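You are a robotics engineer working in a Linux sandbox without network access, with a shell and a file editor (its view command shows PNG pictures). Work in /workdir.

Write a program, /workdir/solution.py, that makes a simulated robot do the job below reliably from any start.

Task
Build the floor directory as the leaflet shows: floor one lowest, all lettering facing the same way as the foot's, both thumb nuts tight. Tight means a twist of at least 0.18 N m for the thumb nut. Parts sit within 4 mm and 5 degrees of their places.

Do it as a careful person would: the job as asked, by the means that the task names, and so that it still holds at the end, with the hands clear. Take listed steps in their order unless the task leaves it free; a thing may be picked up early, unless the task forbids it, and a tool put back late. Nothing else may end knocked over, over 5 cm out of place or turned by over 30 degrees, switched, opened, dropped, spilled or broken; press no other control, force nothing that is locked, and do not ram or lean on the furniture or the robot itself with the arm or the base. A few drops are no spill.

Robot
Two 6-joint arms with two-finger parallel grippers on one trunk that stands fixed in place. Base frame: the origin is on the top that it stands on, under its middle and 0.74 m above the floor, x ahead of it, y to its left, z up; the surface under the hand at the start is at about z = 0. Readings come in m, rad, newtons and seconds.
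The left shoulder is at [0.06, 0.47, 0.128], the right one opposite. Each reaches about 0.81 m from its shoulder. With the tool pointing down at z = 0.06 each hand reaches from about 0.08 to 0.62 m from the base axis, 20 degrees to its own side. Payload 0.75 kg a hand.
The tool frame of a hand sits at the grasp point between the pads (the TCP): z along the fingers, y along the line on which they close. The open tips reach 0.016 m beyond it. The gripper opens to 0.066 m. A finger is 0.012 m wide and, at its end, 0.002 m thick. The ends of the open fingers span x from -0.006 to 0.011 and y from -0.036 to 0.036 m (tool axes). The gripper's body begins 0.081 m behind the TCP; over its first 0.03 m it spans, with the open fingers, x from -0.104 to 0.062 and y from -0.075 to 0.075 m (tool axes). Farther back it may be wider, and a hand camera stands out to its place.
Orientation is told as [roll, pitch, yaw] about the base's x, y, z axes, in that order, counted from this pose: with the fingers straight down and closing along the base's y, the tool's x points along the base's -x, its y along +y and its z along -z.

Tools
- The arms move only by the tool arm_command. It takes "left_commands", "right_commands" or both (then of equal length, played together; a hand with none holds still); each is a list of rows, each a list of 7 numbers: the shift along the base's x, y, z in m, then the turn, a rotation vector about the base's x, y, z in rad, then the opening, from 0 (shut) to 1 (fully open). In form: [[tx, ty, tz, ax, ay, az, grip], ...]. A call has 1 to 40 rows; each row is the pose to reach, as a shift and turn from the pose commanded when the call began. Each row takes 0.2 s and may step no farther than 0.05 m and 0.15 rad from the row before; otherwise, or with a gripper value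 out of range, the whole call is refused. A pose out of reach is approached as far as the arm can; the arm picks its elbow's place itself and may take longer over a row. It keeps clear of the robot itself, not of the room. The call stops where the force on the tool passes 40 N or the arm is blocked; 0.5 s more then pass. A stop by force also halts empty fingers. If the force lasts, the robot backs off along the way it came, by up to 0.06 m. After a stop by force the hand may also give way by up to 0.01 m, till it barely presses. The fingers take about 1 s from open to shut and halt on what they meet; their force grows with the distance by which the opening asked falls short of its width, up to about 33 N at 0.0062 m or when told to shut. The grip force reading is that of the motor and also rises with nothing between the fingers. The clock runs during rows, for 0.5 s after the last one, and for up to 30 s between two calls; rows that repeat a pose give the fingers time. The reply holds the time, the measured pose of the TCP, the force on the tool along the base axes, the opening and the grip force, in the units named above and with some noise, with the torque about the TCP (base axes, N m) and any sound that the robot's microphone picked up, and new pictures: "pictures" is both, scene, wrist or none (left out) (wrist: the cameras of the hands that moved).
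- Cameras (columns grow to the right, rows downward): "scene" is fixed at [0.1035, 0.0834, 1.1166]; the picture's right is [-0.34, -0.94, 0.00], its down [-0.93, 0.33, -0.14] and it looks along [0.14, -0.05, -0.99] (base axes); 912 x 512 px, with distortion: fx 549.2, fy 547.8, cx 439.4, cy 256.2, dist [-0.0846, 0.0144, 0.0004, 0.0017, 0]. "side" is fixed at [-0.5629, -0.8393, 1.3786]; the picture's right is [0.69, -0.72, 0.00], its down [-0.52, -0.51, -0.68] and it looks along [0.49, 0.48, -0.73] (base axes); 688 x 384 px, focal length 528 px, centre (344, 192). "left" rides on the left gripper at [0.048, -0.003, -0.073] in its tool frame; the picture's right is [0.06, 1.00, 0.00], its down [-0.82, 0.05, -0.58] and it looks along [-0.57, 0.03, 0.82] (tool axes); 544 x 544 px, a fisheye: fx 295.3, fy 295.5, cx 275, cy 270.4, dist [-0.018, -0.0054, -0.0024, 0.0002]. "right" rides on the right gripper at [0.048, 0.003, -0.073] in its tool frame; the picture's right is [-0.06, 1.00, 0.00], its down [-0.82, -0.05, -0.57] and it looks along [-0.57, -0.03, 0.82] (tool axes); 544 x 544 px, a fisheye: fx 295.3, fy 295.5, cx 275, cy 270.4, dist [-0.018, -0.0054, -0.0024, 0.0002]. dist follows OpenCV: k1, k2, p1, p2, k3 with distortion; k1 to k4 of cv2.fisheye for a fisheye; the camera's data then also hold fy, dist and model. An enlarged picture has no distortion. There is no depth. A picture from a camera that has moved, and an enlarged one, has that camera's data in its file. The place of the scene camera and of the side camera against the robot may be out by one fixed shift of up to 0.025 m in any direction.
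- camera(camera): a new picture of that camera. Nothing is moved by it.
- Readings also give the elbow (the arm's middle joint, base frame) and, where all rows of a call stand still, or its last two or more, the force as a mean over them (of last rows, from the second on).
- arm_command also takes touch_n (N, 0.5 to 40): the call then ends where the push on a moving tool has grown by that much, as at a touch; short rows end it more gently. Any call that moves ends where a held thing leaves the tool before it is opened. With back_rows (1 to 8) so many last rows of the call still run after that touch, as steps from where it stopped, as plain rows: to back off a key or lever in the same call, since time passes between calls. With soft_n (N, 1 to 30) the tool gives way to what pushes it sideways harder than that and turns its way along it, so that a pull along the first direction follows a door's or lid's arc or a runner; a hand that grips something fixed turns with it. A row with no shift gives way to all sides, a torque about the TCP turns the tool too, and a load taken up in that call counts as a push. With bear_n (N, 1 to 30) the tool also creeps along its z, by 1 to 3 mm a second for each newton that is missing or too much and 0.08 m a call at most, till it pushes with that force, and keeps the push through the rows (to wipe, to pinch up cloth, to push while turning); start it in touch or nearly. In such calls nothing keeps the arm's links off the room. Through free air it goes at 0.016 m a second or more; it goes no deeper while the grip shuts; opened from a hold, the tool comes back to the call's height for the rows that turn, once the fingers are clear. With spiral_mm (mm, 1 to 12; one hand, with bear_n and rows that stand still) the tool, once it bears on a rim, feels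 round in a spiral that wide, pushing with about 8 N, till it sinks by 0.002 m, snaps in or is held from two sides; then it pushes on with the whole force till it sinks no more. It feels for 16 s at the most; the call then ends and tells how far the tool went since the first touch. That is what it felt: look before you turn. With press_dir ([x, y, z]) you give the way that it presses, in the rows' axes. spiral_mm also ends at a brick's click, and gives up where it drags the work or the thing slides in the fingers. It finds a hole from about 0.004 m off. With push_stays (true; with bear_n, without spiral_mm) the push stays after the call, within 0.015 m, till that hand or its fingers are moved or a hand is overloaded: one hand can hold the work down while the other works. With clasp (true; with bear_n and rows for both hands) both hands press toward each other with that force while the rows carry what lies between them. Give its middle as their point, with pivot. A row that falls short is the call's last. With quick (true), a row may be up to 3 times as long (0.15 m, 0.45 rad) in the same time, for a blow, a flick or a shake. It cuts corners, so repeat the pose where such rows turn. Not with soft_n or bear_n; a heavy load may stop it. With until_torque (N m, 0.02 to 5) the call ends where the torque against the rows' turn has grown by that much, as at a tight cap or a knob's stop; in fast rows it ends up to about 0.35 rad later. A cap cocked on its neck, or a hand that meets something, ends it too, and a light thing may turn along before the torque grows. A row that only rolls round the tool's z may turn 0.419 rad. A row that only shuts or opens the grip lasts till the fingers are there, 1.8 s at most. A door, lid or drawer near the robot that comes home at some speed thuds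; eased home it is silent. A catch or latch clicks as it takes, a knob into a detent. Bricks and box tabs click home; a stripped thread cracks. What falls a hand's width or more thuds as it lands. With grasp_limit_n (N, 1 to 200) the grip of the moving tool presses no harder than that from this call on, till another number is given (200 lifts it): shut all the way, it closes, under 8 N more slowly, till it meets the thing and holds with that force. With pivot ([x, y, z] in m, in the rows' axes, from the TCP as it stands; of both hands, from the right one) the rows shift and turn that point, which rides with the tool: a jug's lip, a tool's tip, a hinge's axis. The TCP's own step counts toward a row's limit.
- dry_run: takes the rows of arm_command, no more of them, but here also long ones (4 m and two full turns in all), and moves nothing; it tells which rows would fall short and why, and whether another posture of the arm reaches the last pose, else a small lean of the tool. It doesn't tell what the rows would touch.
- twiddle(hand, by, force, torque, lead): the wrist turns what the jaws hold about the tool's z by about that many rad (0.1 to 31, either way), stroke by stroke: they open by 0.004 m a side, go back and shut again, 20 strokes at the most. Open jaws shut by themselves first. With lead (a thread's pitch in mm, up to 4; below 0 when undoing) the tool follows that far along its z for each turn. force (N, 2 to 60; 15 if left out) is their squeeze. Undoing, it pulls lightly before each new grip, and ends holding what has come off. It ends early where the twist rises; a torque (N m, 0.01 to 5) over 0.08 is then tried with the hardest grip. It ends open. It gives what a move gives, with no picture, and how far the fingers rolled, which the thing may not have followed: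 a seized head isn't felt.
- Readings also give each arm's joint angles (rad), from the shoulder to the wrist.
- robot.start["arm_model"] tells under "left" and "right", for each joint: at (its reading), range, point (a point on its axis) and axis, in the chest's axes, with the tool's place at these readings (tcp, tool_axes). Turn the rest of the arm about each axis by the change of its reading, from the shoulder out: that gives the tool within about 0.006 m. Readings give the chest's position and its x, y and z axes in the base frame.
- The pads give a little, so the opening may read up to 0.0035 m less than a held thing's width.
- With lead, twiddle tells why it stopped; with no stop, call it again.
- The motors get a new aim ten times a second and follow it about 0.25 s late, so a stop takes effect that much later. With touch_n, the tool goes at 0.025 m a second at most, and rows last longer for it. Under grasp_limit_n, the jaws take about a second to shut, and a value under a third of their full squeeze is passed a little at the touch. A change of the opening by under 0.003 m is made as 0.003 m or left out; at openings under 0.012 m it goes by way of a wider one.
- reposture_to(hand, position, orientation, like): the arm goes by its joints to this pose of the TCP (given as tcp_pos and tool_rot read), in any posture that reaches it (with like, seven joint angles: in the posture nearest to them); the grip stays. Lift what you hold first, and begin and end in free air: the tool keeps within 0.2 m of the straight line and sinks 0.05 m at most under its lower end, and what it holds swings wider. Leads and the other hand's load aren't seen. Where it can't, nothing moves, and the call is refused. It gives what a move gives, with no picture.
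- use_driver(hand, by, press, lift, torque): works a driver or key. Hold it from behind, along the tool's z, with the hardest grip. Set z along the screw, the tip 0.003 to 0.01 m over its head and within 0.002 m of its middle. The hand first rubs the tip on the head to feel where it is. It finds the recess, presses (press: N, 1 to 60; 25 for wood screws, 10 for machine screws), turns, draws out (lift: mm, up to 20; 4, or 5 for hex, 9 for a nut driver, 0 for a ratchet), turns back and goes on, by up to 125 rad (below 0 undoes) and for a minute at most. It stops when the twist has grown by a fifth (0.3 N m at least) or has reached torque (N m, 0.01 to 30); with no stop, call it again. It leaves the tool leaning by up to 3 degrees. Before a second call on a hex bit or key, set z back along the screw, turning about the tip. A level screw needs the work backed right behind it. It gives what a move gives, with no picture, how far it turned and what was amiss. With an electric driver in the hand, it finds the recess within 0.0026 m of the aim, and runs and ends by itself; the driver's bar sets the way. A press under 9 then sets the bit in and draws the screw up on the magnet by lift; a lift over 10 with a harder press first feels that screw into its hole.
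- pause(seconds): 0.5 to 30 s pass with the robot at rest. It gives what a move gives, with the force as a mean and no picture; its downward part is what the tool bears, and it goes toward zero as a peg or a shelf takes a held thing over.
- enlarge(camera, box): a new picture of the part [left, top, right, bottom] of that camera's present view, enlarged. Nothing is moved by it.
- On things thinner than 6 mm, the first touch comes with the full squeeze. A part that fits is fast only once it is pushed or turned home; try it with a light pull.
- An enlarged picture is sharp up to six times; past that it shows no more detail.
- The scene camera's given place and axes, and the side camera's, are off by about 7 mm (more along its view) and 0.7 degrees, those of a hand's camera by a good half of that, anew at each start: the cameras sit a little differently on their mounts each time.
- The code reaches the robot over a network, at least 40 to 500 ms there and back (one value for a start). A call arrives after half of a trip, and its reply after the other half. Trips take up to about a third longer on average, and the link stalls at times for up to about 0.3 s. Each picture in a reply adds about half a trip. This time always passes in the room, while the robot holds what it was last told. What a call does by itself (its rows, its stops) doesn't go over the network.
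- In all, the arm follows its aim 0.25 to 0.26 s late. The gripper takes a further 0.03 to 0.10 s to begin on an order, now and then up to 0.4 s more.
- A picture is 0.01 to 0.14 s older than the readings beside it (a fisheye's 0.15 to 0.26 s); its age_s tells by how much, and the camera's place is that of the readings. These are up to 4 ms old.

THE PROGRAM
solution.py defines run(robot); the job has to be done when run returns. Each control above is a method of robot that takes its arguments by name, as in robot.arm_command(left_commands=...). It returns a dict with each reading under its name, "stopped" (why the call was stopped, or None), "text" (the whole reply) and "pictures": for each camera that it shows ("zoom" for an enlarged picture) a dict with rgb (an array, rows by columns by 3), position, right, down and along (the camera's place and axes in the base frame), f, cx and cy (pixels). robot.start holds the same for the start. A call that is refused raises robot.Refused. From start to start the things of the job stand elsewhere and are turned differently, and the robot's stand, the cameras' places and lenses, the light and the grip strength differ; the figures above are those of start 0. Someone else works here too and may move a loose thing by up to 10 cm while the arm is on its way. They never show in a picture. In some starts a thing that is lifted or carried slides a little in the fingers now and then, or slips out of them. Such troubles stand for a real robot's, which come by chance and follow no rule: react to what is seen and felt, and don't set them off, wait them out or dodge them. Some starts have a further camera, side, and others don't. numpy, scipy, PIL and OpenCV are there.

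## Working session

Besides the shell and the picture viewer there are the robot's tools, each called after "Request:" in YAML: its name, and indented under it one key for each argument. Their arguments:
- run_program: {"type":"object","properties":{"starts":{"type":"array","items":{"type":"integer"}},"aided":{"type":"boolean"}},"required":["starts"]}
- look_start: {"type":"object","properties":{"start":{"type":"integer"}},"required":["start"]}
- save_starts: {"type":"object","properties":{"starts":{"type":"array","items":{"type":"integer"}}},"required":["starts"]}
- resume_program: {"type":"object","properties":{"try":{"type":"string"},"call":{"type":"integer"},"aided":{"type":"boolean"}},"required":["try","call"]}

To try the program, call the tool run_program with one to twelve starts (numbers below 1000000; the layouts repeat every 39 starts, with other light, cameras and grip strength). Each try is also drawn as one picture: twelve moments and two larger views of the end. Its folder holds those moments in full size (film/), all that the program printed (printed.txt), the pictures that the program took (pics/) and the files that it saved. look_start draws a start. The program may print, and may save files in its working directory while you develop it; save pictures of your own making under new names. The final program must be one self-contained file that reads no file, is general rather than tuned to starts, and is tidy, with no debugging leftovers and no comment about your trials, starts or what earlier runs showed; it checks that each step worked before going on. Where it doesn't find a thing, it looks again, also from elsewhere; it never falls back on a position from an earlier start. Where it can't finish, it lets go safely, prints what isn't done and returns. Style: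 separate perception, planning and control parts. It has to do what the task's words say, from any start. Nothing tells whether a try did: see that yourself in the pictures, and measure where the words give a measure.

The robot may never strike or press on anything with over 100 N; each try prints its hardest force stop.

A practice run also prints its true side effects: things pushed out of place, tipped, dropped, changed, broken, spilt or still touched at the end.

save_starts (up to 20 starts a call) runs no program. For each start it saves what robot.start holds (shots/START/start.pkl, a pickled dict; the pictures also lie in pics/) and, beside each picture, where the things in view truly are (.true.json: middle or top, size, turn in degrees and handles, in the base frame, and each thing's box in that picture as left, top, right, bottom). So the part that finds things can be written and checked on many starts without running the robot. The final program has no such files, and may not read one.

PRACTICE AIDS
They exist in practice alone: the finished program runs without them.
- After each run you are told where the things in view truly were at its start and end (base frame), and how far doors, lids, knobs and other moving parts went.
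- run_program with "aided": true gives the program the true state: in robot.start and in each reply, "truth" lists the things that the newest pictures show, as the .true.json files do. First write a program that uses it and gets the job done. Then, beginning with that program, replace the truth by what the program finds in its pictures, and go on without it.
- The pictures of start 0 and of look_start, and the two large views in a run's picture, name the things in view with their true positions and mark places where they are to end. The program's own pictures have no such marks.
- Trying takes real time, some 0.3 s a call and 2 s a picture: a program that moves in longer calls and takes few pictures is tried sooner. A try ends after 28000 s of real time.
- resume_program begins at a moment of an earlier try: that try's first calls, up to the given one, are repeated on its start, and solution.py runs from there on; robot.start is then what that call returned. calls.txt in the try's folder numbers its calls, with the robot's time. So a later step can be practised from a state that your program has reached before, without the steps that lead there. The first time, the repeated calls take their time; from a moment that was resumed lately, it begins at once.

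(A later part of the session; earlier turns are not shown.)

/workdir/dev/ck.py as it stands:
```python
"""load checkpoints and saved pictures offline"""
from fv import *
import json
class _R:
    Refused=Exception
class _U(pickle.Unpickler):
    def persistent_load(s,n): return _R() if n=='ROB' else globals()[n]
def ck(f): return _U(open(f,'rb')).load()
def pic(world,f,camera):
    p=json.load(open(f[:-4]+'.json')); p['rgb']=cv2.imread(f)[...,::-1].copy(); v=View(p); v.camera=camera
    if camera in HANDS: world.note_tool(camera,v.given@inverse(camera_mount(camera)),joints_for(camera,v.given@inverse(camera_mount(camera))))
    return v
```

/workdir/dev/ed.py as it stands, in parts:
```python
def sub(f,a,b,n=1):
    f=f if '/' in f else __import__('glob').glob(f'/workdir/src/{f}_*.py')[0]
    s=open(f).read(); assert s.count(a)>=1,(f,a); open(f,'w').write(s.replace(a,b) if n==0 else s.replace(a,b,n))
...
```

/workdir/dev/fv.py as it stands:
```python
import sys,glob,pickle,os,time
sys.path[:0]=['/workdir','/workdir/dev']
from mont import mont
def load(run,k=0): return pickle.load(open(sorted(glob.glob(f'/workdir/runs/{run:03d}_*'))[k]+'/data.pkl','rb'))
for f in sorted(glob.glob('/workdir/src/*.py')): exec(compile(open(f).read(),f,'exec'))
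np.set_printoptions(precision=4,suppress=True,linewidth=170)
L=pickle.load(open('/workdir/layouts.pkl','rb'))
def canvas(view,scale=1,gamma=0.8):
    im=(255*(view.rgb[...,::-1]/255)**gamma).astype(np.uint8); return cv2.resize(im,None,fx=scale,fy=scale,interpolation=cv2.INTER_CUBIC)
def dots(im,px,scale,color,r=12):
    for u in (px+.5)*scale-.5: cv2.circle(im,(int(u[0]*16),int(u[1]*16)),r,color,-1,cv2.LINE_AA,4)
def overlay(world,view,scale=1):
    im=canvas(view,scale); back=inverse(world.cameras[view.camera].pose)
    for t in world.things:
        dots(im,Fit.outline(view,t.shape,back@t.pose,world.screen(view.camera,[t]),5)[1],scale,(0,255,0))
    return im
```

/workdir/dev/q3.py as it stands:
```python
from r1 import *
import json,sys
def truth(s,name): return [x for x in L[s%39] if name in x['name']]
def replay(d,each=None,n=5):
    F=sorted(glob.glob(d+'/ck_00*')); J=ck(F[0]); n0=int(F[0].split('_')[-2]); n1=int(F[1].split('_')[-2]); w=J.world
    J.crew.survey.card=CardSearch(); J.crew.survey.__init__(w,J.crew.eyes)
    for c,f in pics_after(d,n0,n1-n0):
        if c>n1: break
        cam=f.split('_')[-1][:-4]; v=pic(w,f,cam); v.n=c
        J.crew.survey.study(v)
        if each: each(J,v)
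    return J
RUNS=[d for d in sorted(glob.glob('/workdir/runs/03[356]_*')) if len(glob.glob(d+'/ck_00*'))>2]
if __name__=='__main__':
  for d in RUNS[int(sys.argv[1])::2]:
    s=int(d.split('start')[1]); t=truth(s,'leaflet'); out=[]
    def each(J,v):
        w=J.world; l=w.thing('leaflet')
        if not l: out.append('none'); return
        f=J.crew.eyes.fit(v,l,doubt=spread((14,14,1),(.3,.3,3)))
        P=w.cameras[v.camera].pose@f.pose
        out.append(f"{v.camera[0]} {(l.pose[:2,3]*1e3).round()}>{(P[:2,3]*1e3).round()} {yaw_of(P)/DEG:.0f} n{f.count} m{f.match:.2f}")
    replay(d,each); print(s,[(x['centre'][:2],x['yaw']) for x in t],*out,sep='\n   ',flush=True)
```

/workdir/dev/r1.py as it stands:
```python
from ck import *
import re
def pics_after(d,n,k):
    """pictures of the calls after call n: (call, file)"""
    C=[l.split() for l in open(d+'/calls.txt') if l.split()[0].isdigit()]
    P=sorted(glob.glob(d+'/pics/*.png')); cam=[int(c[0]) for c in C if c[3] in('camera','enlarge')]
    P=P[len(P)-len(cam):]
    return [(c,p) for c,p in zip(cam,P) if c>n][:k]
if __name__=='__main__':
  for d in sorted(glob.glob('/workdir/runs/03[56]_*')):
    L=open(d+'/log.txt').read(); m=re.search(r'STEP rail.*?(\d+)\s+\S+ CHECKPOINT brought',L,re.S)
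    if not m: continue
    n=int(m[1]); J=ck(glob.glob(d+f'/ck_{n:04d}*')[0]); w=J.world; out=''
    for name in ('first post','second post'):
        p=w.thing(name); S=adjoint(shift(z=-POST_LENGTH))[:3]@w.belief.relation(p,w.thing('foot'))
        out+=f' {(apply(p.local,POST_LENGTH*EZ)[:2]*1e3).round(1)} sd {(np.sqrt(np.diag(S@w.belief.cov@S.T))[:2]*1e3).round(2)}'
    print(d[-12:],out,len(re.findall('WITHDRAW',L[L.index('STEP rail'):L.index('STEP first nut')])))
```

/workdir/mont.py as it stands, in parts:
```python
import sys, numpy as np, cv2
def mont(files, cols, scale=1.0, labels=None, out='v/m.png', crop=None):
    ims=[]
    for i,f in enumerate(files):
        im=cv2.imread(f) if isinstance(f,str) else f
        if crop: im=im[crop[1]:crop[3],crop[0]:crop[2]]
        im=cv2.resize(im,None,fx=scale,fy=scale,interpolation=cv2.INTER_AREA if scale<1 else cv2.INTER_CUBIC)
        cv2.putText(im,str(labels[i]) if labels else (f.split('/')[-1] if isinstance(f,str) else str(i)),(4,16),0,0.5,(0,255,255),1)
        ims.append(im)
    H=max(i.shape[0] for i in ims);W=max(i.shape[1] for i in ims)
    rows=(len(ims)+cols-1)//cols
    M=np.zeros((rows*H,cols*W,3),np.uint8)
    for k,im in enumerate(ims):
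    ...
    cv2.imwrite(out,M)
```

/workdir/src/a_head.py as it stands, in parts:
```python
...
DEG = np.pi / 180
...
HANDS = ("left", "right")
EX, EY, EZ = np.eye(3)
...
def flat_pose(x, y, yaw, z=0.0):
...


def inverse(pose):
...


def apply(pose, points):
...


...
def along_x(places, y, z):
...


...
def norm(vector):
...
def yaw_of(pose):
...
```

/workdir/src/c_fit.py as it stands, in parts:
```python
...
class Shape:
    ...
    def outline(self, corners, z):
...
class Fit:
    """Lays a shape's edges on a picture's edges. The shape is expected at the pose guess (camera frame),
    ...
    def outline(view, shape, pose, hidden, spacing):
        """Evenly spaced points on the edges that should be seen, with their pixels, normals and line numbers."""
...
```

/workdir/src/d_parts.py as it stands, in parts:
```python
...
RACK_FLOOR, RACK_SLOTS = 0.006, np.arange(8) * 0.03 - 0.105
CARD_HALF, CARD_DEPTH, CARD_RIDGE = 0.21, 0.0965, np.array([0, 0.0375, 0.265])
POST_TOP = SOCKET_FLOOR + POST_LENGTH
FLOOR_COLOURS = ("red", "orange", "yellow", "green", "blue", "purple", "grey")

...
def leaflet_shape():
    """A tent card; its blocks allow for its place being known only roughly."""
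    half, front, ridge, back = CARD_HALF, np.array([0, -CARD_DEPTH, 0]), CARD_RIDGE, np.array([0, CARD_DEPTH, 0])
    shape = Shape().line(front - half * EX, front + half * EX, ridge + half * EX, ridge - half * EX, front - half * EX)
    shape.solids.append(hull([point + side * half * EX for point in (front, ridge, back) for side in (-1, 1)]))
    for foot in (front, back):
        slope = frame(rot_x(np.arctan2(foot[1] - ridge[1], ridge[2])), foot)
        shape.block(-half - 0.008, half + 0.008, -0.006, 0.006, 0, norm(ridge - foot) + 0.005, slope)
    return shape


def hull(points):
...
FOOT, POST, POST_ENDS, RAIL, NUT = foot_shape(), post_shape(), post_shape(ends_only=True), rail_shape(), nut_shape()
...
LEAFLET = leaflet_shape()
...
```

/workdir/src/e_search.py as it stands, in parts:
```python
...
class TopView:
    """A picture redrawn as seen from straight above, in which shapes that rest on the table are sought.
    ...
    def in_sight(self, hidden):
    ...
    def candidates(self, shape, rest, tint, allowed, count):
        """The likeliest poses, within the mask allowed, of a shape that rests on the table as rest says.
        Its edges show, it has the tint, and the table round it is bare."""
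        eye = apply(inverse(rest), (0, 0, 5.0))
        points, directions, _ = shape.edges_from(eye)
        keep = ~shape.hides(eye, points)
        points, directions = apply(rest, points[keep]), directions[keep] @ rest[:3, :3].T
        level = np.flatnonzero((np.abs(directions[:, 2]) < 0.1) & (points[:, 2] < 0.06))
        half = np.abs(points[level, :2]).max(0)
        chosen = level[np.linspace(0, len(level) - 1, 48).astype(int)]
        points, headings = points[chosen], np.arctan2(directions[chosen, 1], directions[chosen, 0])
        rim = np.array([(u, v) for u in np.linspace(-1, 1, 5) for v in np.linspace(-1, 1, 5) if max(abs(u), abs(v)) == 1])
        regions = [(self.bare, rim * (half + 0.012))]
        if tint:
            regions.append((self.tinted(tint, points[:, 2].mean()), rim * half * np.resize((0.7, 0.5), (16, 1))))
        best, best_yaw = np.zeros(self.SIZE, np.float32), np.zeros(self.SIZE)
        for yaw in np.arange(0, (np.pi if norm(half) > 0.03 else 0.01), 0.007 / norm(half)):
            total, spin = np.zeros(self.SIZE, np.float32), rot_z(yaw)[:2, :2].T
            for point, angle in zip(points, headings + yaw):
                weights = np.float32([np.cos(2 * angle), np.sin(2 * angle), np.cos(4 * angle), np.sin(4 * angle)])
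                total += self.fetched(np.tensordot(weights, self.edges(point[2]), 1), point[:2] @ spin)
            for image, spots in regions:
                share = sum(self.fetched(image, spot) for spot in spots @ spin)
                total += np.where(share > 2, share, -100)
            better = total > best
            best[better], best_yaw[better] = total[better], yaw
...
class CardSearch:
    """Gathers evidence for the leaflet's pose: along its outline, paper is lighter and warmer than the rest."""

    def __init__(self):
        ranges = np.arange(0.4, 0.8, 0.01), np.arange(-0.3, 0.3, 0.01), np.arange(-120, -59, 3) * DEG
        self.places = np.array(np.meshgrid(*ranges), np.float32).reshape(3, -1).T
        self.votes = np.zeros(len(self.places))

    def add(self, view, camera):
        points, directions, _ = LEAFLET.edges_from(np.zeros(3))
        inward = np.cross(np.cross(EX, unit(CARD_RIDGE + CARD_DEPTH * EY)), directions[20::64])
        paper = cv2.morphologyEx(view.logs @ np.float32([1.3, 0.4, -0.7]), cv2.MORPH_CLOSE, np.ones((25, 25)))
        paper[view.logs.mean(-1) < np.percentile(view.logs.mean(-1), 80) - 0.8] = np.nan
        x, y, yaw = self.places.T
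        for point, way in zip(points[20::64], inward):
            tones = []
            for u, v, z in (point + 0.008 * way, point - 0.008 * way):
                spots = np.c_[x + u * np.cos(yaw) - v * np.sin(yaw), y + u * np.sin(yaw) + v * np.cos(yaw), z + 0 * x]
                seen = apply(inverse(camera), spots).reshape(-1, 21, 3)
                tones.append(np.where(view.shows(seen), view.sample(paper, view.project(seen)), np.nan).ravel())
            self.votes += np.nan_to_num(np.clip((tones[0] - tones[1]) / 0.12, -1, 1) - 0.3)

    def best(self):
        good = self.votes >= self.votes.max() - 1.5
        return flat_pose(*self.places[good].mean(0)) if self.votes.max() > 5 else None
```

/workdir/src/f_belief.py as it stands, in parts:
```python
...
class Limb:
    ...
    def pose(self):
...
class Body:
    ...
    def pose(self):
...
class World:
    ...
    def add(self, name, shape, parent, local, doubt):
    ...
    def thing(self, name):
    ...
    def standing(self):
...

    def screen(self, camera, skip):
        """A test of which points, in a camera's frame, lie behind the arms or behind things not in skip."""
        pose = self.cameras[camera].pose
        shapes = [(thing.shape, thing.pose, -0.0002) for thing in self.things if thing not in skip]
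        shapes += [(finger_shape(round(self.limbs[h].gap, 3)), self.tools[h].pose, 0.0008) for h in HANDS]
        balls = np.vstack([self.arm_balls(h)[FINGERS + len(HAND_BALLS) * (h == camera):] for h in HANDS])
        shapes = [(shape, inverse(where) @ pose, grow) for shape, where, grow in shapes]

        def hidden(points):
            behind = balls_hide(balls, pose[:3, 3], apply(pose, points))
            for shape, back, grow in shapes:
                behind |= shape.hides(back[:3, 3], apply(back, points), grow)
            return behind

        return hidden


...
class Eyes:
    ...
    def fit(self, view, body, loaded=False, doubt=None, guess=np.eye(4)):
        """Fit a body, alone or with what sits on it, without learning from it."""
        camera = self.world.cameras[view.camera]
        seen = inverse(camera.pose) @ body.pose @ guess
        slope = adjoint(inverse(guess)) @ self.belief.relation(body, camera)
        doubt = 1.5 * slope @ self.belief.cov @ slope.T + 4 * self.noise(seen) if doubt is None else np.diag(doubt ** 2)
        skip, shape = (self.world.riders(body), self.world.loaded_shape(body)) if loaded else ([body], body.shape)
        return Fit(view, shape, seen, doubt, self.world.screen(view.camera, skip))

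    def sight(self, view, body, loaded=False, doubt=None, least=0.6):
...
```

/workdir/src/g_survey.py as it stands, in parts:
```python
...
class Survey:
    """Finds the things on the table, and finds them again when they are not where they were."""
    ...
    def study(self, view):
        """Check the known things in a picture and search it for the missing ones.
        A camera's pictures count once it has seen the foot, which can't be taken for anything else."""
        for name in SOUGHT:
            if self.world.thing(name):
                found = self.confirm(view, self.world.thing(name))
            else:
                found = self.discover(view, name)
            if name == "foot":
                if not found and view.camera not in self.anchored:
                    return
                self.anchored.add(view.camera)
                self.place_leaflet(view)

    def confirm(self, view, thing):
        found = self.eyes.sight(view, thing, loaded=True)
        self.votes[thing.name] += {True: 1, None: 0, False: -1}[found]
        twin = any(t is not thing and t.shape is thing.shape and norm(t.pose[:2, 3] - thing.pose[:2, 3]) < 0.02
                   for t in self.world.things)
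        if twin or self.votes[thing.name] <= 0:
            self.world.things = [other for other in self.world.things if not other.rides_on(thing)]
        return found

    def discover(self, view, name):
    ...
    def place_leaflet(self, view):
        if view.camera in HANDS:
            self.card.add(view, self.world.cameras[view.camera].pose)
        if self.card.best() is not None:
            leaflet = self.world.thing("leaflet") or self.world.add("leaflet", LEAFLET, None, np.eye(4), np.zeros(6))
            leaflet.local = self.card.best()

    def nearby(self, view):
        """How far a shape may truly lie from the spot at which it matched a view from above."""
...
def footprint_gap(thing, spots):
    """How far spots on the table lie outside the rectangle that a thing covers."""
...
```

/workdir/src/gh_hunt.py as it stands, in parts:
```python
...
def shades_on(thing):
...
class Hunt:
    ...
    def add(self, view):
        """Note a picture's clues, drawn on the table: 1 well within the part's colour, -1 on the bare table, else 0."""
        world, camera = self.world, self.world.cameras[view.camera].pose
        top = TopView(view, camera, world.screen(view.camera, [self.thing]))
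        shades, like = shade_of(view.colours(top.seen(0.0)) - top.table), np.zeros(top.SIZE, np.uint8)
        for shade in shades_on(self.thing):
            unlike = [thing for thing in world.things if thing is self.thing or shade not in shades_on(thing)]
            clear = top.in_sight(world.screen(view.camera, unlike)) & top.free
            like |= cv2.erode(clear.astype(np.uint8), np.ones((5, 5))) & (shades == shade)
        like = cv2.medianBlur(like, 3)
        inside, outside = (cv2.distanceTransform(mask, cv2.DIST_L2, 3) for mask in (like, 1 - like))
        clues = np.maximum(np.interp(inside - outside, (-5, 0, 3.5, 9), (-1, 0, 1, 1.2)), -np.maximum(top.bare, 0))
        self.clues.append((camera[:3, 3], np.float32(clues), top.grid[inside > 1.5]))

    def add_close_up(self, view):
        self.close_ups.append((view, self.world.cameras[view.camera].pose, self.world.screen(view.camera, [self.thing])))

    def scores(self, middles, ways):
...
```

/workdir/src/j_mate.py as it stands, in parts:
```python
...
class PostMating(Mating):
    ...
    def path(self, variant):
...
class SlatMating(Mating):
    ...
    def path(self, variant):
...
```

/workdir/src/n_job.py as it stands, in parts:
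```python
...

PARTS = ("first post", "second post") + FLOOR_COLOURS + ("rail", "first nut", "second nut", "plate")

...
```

```bash
cd /workdir; cat > /tmp/e.py <<'E'
import sys; sys.path.insert(0,'dev')
from ed import *
sub('d','''    """A tent card; its blocks allow for its place being known only roughly."""''','''    """A tent card; its solid and its blocks allow for its place being known only roughly."""''')
sub('d','''    shape.solids.append(hull([point + side * half * EX for point in (front, ridge, back) for side in (-1, 1)]))
''','''    normals, limits = hull([point + side * half * EX for point in (front, ridge, back) for side in (-1, 1)])
    shape.solids.append((normals, limits + 0.016))
''')
sub('e','''    """Gathers evidence for the leaflet's pose: along its outline, paper is lighter and warmer than the rest."""''',
'''    """Gathers evidence for the leaflet's pose: along its outline, paper is lighter and warmer than the rest.
    Later pictures count more, because the cameras' places are better known by then."""''')
sub('e','''        x, y, yaw = self.places.T
''','''        x, y, yaw = self.places.T
        self.votes *= 0.6
''')
sub('g_','''            if self.world.thing(name):
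                found = self.confirm(view, self.world.thing(name))
            else:
                found = self.discover(view, name)
''','''            found = self.world.thing(name) and self.confirm(view, self.world.thing(name))
            if not self.world.thing(name):
                found = self.discover(view, name)
''')
sub('g_','''        twin = any(t is not thing and t.shape is thing.shape and norm(t.pose[:2, 3] - thing.pose[:2, 3]) < 0.02
                   for t in self.world.things)
        if twin or self.votes[thing.name] <= 0:
''','''        mistaken = any(footprint_gap(other, thing.pose[:3, 3]) < (0.018 if other.shape is LEAFLET else 0.008)
                       for other in self.world.standing() if other is not thing and other.shape in (thing.shape, LEAFLET))
        if mistaken or self.votes[thing.name] <= 0:
''')
sub('g_','''        if view.camera in HANDS:
            self.card.add(view, self.world.cameras[view.camera].pose)
''','''        self.card.add(view, self.world.cameras[view.camera].pose)
''')
E
cat dev/ed.py; python3 /tmp/e.py; grep -n "hull" src/*.py | cut -c1-120
cd dev; cat > q6.py <<'E'
from ck import *
for s in range(39):
    t=[x for x in L[s] if 'leaflet' in x['name']]
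    if not t: continue
    class T: shape=LEAFLET; pose=flat_pose(*t[0]['centre'][:2],t[0]['yaw']*DEG)
    print(s,sorted((round(float(footprint_gap(T,x['centre']))*1e3),x['name'][:9]) for x in L[s] if x is not t[0] and 'centre' in x)[:2],end='; ')
E
python3 q6.py
```

```text
def sub(f,a,b,n=1):
    f=f if '/' in f else __import__('glob').glob(f'/workdir/src/{f}_*.py')[0]
    s=open(f).read(); assert s.count(a)>=1,(f,a); open(f,'w').write(s.replace(a,b) if n==0 else s.replace(a,b,n))
def cut(f,a,b,new):
    """replace from the start of a up to (not including) b"""
    f=f if '/' in f else __import__('glob').glob(f'/workdir/src/{f}_*.py')[0]
    s=open(f).read(); i=s.index(a); j=len(s) if b is None else s.index(b,i+1); open(f,'w').write(s[:i]+new+s[j:])
src/d_parts.py:91:    normals, limits = hull([point + side * half * EX for point in (front, ridge, back) for side in (-1
src/d_parts.py:99:def hull(points):
src/d_parts.py:125:        shape.solids.append(hull([at(8.8, 15.8), at(-1.1, 15.8), at(8.8, 15.8, 1.4), at(-1.1, 15.8, 1
src/d_parts.py:127:        shape.solids.append(hull([at(x, z, out) for out in (0, 21) for x, z in
1 [(71, 'top rail'), (151, 'welcome p')]; 5 [(69, 'thumb nut'), (138, 'top rail')]; 8 [(53, 'thumb nut'), (84, 'welcome p')]; 10 [(45, 'top rail'), (69, 'welcome p')]; 15 [(80, 'sign foot'), (96, 'grooved p')]; 16 [(64, 'thumb nut'), (69, 'top rail')]; 18 [(130, 'top rail'), (139, 'sign foot')]; 19 [(173, 'sign foot'), (202, 'welcome p')]; 22 [(88, 'thumb nut'), (107, 'welcome p')]; 24 [(45, 'thumb nut'), (65, 'top rail')]; 26 [(119, 'top rail'), (160, 'thumb nut')]; 27 [(72, 'welcome p'), (101, 'floor sla')]; 29 [(48, 'thumb nut'), (112, 'welcome p')]; 31 [(56, 'thumb nut'), (78, 'welcome p')]; 33 [(42, 'thumb nut'), (93, 'thumb nut')]; 37 [(68, 'thumb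 nut'), (129, 'top rail')]; 38 [(157, 'thumb nut'), (169, 'welcome p')]; Traceback (most recent call last):
  File "/tmp/e.py", line 15, in <module>
    sub('g_','''            if self.world.thing(name):
    ~~~^^^^^^^^^^^^^^^^^^^^^^^^^^^^^^^^^^^^^^^^^^^^^^^
                    found = self.confirm(view, self.world.thing(name))
                    ^^^^^^^^^^^^^^^^^^^^^^^^^^^^^^^^^^^^^^^^^^^^^^^^^^
    ...<4 lines>...
                    found = self.discover(view, name)
                    ^^^^^^^^^^^^^^^^^^^^^^^^^^^^^^^^^
    ''')
    ^^^^
  File "/workdir/dev/ed.py", line 2, in sub
    f=f if '/' in f else __import__('glob').glob(f'/workdir/src/{f}_*.py')[0]
                         ~~~~~~~~~~~~~~~~~~~~~~~~~~~~~~~~~~~~~~~~~~~~~~~~~^^^
IndexError: list index out of range
```

```bash
cd /workdir; cp src_bak_034/d_parts.py /tmp/d_old.py; cat > /tmp/e.py <<'E'
import sys; sys.path.insert(0,'dev')
from ed import *
sub('d','''    """A tent card; its solid and its blocks allow for its place being known only roughly."""''','''    """A tent card; its blocks allow for its place being known only roughly."""''')
sub('d','''    normals, limits = hull([point + side * half * EX for point in (front, ridge, back) for side in (-1, 1)])
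    shape.solids.append((normals, limits + 0.016))
''','''    shape.solids.append(hull([point + side * half * EX for point in (front, ridge, back) for side in (-1, 1)]))
''')
sub('d','''np.array([0, 0.0375, 0.265])
''','''np.array([0, 0.0375, 0.265])
CARD_MARGIN = 0.016
''')
sub('f','''    def screen(self, camera, skip):
        """A test of which points, in a camera's frame, lie behind the arms or behind things not in skip."""
        pose = self.cameras[camera].pose
        shapes = [(thing.shape, thing.pose, -0.0002) for thing in self.things if thing not in skip]
''','''    def screen(self, camera, skip, wary=False):
        """A test of which points, in a camera's frame, lie behind the arms or behind things not in skip.
        If wary, the leaflet is taken larger, so that its rim can't pass for a pale part."""
        pose = self.cameras[camera].pose
        shapes = [(thing.shape, thing.pose, CARD_MARGIN if wary and thing.shape is LEAFLET else -0.0002)
                  for thing in self.things if thing not in skip]
''')
sub('g','''            if self.world.thing(name):
                found = self.confirm(view, self.world.thing(name))
            else:
                found = self.discover(view, name)
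''','''            found = self.world.thing(name) and self.confirm(view, self.world.thing(name))
            if not self.world.thing(name):
                found = self.discover(view, name)
''')
sub('g','''        twin = any(t is not thing and t.shape is thing.shape and norm(t.pose[:2, 3] - thing.pose[:2, 3]) < 0.02
                   for t in self.world.things)
        if twin or self.votes[thing.name] <= 0:
''','''        mistaken = any(footprint_gap(other, thing.pose[:3, 3]) < 0.008 + CARD_MARGIN * (other.shape is LEAFLET)
                       for other in self.world.standing() if other is not thing and other.shape in (thing.shape, LEAFLET))
        if mistaken or self.votes[thing.name] <= 0:
''')
sub('g','''        if view.camera in HANDS:
            self.card.add(view, self.world.cameras[view.camera].pose)
''','''        self.card.add(view, self.world.cameras[view.camera].pose)
''')
sub('g','''self.world.screen(view.camera, skip)
        top =''','''self.world.screen(view.camera, skip, wary=True)
        top =''')
sub('gh','''top.in_sight(world.screen(view.camera, unlike)) & top.free''','''top.in_sight(world.screen(view.camera, unlike, wary=shade == "pale")) & top.free''')
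sub('gh','''        self.close_ups.append((view, self.world.cameras[view.camera].pose, self.world.screen(view.camera, [self.thing])))
''','''        hidden = self.world.screen(view.camera, [self.thing], wary="pale" in shades_on(self.thing))
        self.close_ups.append((view, self.world.cameras[view.camera].pose, hidden))
''')
E
python3 /tmp/e.py; diff src/d_parts.py /tmp/d_old.py | head -20
cd dev; cat > q7.py <<'E'
from q3 import *
R=[d for d in RUNS if not d.endswith('035_start203')]; R=sorted(R,key=lambda d:not d.endswith(('208','213')))
for d in R[int(sys.argv[1])::2]:
    s=int(d.split('start')[1]); out=[]
    def each(J,v):
        o=''
        for n,k in (('foot','foot'),('rack',None),('holder',None),('rail','rail'),('first nut','nut'),('second nut','nut')):
            t=J.world.thing(n)
            o+='-' if not t else n[0] if not k or min(norm(t.pose[:2,3]-x['centre'][:2]) for x in truth(s,k))<.035 else '!'
        out.append(v.camera[0]+':'+o)
    J=replay(d,each); l=J.world.thing('leaflet')
    print(s,*out,(l.pose[:2,3]*1e3).round(),round(yaw_of(l.pose)/DEG),[(x['centre'][:2],x['yaw']) for x in truth(s,'leaflet')],flush=True)
E
(timeout 570 python3 q7.py 0 > /tmp/q3a.txt 2>&1 &) ; timeout 570 python3 q7.py 1 > /tmp/q3b.txt 2>&1; sleep 5; cat /tmp/q3a.txt /tmp/q3b.txt
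```

```text
16d15
< CARD_MARGIN = 0.016
29c28
< def post_shape(ends_only=False):
---
> def post_shape():
33c32
<     for x, y in () if ends_only else corners:
---
>     for x, y in corners:
104c103
< FOOT, POST, POST_ENDS, RAIL, NUT = foot_shape(), post_shape(), post_shape(ends_only=True), rail_shape(), nut_shape()
---
> FOOT, POST, RAIL, NUT = foot_shape(), post_shape(), rail_shape(), nut_shape()
208 l:f---f! l:fr--f! r:frh-fs r:frhrfs s:frhrfs [670.  30.] -90 []
108 l:fr-rfs l:fr-rfs r:fr-rfs r:frhrfs s:frhrfs [ 630. -160.] -89 []
113 l:fr-rfs l:fr-rfs r:fr-rfs r:frhrfs s:frhrfs [ 660. -125.] -90 []
196 l:f--rf- l:fr-rf- r:frhrf- r:frhrfs s:frhrfs [590. -10.] -90 [([0.579, -0.015], -91.0)]
197 l:f-hrfs l:f-hrfs r:f-hrfs r:f-hrfs s:frhrfs [ 650. -140.] -93 []
200 l:fr-rfs l:fr-rfs r:fr-rfs r:frhrfs s:frhrfs [560. -40.] -86 [([0.559, -0.045], -85.0)]
Traceback (most recent call last):
  File "/workdir/dev/q7.py", line 11, in <module>
    J=replay(d,each); l=J.world.thing('leaflet')
  File "/workdir/dev/q3.py", line 11, in replay
    if each: each(J,v)
             ~~~~^^^^^
  File "/workdir/dev/q7.py", line 9, in each
    o+='-' if not t else n[0] if not k or min(norm(t.pose[:2,3]-x['centre'][:2]) for x in truth(s,k))<.035 else '!'
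                                          ~~~^^^^^^^^^^^^^^^^^^^^^^^^^^^^^^^^^^^^^^^^^^^^^^^^^^^^^^^^
ValueError: min() iterable argument is empty
213 l:fr--f- l:fr--f- r:fr--f- r:frhrfs s:frhrfs [ 570. -160.] -105 [([0.555, -0.16], -106.0)]
111 l:fr-!fs l:fr-rfs r:fr-rfs r:frhrfs s:frhrfs [ 580. -140.] -90 [([0.568, -0.139], -92.0)]
195 l:f-h-fs l:frh!fs r:frhrfs r:frhrfs s:frhrfs [660.  23.] -92 []
198 l:fr-rfs l:fr-rfs r:fr-rfs r:frhrfs s:frhrfs [ 620. -110.] -90 []
199 l:f--rf- l:fr-rf- r:fr-rfs r:frhrfs s:frhrfs [630. 120.] -87 []
201 l:f-hrf- l:frhrf- r:frhrf- r:frhrfs s:frhrfs [ 678. -106.] -91 []
204 l:f--rf- l:fr-rf- r:fr-rfs r:frhrfs s:frhrfs [625. -30.] -84 []
Traceback (most recent call last):
  File "/workdir/dev/q7.py", line 11, in <module>
    J=replay(d,each); l=J.world.thing('leaflet')
  File "/workdir/dev/q3.py", line 11, in replay
    if each: each(J,v)
             ~~~~^^^^^
  File "/workdir/dev/q7.py", line 9, in each
    o+='-' if not t else n[0] if not k or min(norm(t.pose[:2,3]-x['centre'][:2]) for x in truth(s,k))<.035 else '!'
                                          ~~~^^^^^^^^^^^^^^^^^^^^^^^^^^^^^^^^^^^^^^^^^^^^^^^^^^^^^^^^
ValueError: min() iterable argument is empty
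```

```bash
cd /workdir/dev; sed -i 's/min(norm(t.pose\[:2,3\]-x\[.centre.\]\[:2\]) for x in truth(s,k))/min([norm(t.pose[:2,3]-x["centre"][:2]) for x in truth(s,k)] or [0])/; s/^for d in R\[/R=[d for d in R if int(d[-3:]) in (111,195,202,203,205,206,207,209,211,212)]\nfor d in R[/' q7.py; sed -i "s/        out.append(v.camera/        if '!' in o: cv2.imwrite(f'\/tmp\/ph_{s}_{v.n}.png',overlay(J.world,v))\n        out.append(v.camera/" q7.py; (timeout 570 python3 q7.py 0 > /tmp/q3a.txt 2>&1 &) ; timeout 570 python3 q7.py 1 > /tmp/q3b.txt 2>&1; sleep 15; cat /tmp/q3a.txt /tmp/q3b.txt; ls /tmp/ph_*; python3 -c "
import glob,cv2,numpy as np
cv2.imwrite('/workdir/v/a.png',np.hstack([cv2.resize(cv2.imread(f),(544,544)) for f in sorted(glob.glob('/tmp/ph_*'))[:3]]))"
```

```text
111 l:fr-!fs l:fr-rfs r:fr-rfs r:frhrfs s:frhrfs [ 580. -140.] -90 [([0.568, -0.139], -92.0)]
202 l:f---fs l:fr-!fs r:frh-fs r:frhrfs s:frhrfs [650.  50.] -90 []
203 l:f--rfs l:fr-rfs r:fr-rfs r:frhrfs s:frhrfs [590.  60.] -90 [([0.581, 0.062], -91.0)]
207 l:f--rf- l:fr-rfs r:fr-rfs r:frhrfs s:frhrfs [610.  30.] -93 []
211 l:frhrf- l:frhrf- r:frhrf- r:frhrfs s:frhrfs [640. -60.] -96 [([0.638, -0.053], -96.0)]
195 l:f-h-fs l:frh!fs r:frhrfs r:frhrfs s:frhrfs [660.  23.] -92 []
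205 l:f-hrf- l:frhrf- r:frhrf- r:frhrfs s:frhrfs [593.  87.] -91 [([0.584, 0.08], -92.0)]
206 l:f--rf- l:fr-rf- r:frhrf- r:frhrfs s:frhrfs [607.  20.] -95 []
209 l:f--rf- l:fr-rf- r:frhrfs r:frhrfs s:frhrfs [640.  60.] -87 []
212 l:f--rfs l:fr-rfs r:frhrfs r:frhrfs s:frhrfs [590.  20.] -84 []
/tmp/ph_111_18.png
/tmp/ph_195_20.png
/tmp/ph_202_20.png
```

View /workdir/v/a.png

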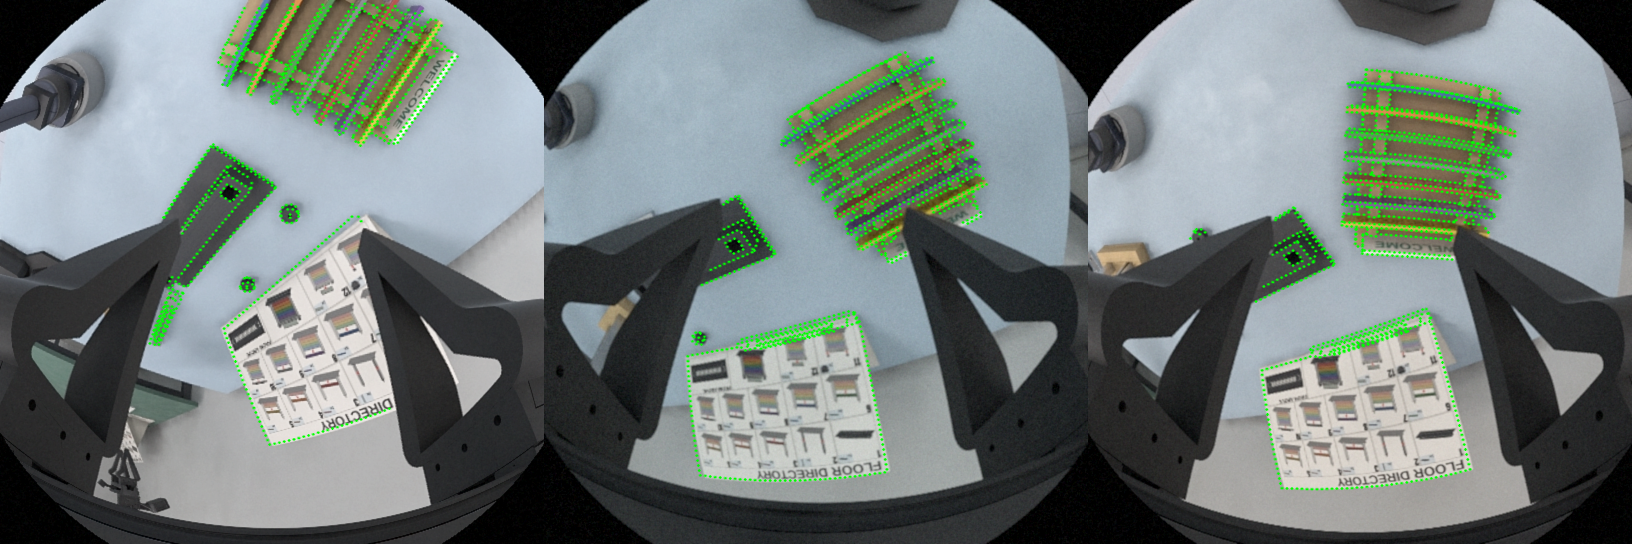

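```bash
cd /workdir/dev; cat > q8.py <<'E'
from q3 import *
import fv
_seek=Survey.seek
def seek(self,view,shape,tint,*a,**k):
    r=_seek(self,view,shape,tint,*a,**k)
    if shape is RAIL:
        cam=self.world.cameras[view.camera].pose; l=self.world.thing('leaflet'); hid=self.world.screen(view.camera,(),wary=True)
        for p in r:
            f=Fit(view,shape,inverse(cam)@p,np.diag(self.nearby(view)**2),hid,starts=12,spacing=3); whole=len(Fit.outline(view,shape,f.pose,None,3)[0]); P=cam@f.pose
            top=TopView(view,cam,hid)
            sides=[]
            for sd in(-1,1):
                pts=apply(p,along_x(np.linspace(-.11,.11,9),sd*.03,0)); c=np.round((pts[:,:2]-top.CORNER)/top.CELL).astype(int); sides.append(top.bare[c[:,0],c[:,1]].sum())
            print(view.n,(p[:3,3]*1e3).round(),(P[:3,3]*1e3).round(),f.count,whole,round(f.match,2),'gap',l and round(float(footprint_gap(l,p[:3,3]))*1e3),l and round(float(footprint_gap(l,P[:3,3]))*1e3),l and (l.pose[:2,3]*1e3).round(),sides)
    return r
Survey.seek=seek
for s in sys.argv[1:]: print(s); replay([d for d in RUNS if d.endswith(s)][0])
E
python3 q8.py 195 111 > /tmp/q3a.txt 2>&1 & python3 q8.py 202 208; wait; cat /tmp/q3a.txt
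```

```text
202
20 [538. 147.   0.] [546. 145.  10.] 249 260 0.71 gap 26 17 [665.  55.] [np.float32(0.0), np.float32(9.0)]
20 [538. 122.   0.] [546. 120.   9.] 242 251 0.71 gap 26 18 [665.  55.] [np.float32(0.0), np.float32(9.0)]
24 [ 188. -350.    0.] [ 187. -349.   -1.] 445 446 0.85 gap 417 418 [660.  60.] [np.float32(9.0), np.float32(8.0)]
24 [ 178. -342.    0.] [ 186. -349.   -1.] 447 447 0.85 gap 423 418 [660.  60.] [np.float32(9.0), np.float32(8.0)]
24 [ 200. -353.    0.] [ 207. -353.    0.] 456 455 0.74 gap 408 402 [660.  60.] [np.float32(9.0), np.float32(9.0)]
208
24 [ 262. -395.    0.] [ 261. -396.   -1.] 433 434 0.91 gap 375 377 [670.  40.] [np.float32(9.0), np.float32(9.0)]
24 [ 250. -390.    0.] [ 260. -396.   -0.] 437 436 0.92 gap 382 377 [670.  40.] [np.float32(9.0), np.float32(9.0)]
24 [ 252. -402.    0.] [ 261. -396.   -1.] 433 434 0.91 gap 387 377 [670.  40.] [np.float32(9.0), np.float32(9.0)]
24 [ 275. -402.    0.] [ 275. -402.   -2.] 423 425 0.79 gap 369 369 [670.  40.] [np.float32(9.0), np.float32(9.0)]
195
20 [548. 110.   0.] [556. 112.   9.] 253 255 0.7 gap 27 19 [670.  20.] [np.float32(0.0), np.float32(9.0)]
20 [545.  80.   0.] [554.  81.   9.] 246 244 0.71 gap 27 18 [670.  20.] [np.float32(0.0), np.float32(9.0)]
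22 [ 227. -108.    0.] [228. -97.  -0.] 431 431 0.93 gap 323 323 [660.  25.] [np.float32(9.0), np.float32(9.0)]
22 [227. -95.   0.] [228. -96.  -0.] 431 431 0.91 gap 324 323 [660.  25.] [np.float32(9.0), np.float32(9.0)]
22 [240. -90.   0.] [228. -96.  -0.] 430 429 0.92 gap 312 323 [660.  25.] [np.float32(5.0), np.float32(9.0)]
22 [230. -80.   0.] [231. -75.   0.] 421 422 0.75 gap 322 322 [660.  25.] [np.float32(9.0), np.float32(9.0)]
111
18 [ 385. -413.    0.] [ 372. -414.   -3.] 99 143 0.78 gap 136 148 [ 590. -125.] [np.float32(9.0), np.float32(0.0)]
18 [ 382. -400.    0.] [ 370. -404.    1.] 100 143 0.75 gap 133 146 [ 590. -125.] [np.float32(9.0), np.float32(0.0)]
```

```bash
cd /workdir; cat > /tmp/e.py <<'E'
import sys; sys.path.insert(0,'dev')
from ed import *
sub('e','''        Its edges show, it has the tint, and the table round it is bare."""''','''        Its edges show, the table round it is bare, and it has the tint or else bare table along both sides."""''')
sub('e','''np.resize((0.7, 0.5), (16, 1))))
''','''np.resize((0.7, 0.5), (16, 1))))
        else:
            regions += [(self.bare, rim[rim[:, 1] == side] * (half + (-0.01, 0.017))) for side in (-1, 1)]
''')
E
python3 /tmp/e.py; cd dev; rm /tmp/ph_*; sed -i 's/(111,195,202,203,205,206,207,209,211,212)/(111,195,202,208,213,205,196,209,211,212,108,113,197,198,199,200,201,204)/' q7.py;  (timeout 570 python3 q7.py 0 > /tmp/q3a.txt 2>&1 &) ; timeout 570 python3 q7.py 1 > /tmp/q3b.txt 2>&1; sleep 8; cat /tmp/q3a.txt /tmp/q3b.txt | cut -c1-60
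```

```text
208 l:f---f! l:fr--f! r:frh-fs r:frhrfs s:frhrfs [670.  30.]
108 l:fr-rfs l:fr-rfs r:fr-rfs r:frhrfs s:frhrfs [ 630. -160
113 l:fr-rf- l:fr-rf- r:fr-rf- r:frhrfs s:frhrfs [ 660. -125
196 l:f--rf- l:fr-rf- r:frhrf- r:frhrfs s:frhrfs [590. -10.]
197 l:f-hrfs l:f-hrfs r:f-hrfs r:f-hrfs s:frhrfs [ 650. -140
200 l:fr-rfs l:fr-rfs r:fr-rfs r:frhrfs s:frhrfs [560. -40.]
202 l:f---fs l:fr--fs r:frh-fs r:frhrfs s:frhrfs [650.  50.]
205 l:f-hrf- l:frhrf- r:frhrf- r:frhrfs s:frhrfs [593.  87.]
211 l:frhrf- l:frhrf- r:frhrf- r:frhrfs s:frhrfs [640. -60.]
213 l:fr--f- l:fr--f- r:fr--f- r:frhrfs s:frhrfs [ 570. -160
111 l:fr--fs l:fr--fs r:fr--fs r:frhrfs s:frhrfs [ 580. -140
195 l:f-h-fs l:frh-fs r:frhrfs r:frhrfs s:frhrfs [660.  25.]
198 l:fr-rfs l:fr-rfs r:fr-rfs r:frhrfs s:frhrfs [ 620. -110
199 l:f--rf- l:fr-rf- r:fr-rfs r:frhrfs s:frhrfs [630. 120.]
201 l:f-hrf- l:frhrf- r:frhrf- r:frhrfs s:frhrfs [ 678. -106
204 l:f--rf- l:fr-rf- r:fr-rfs r:frhrfs s:frhrfs [625. -25.]
209 l:f--rf- l:fr-rf- r:frhrfs r:frhrfs s:frhrfs [640.  60.]
212 l:f--rfs l:fr-rfs r:frhrfs r:frhrfs s:frhrfs [590.  20.]
```

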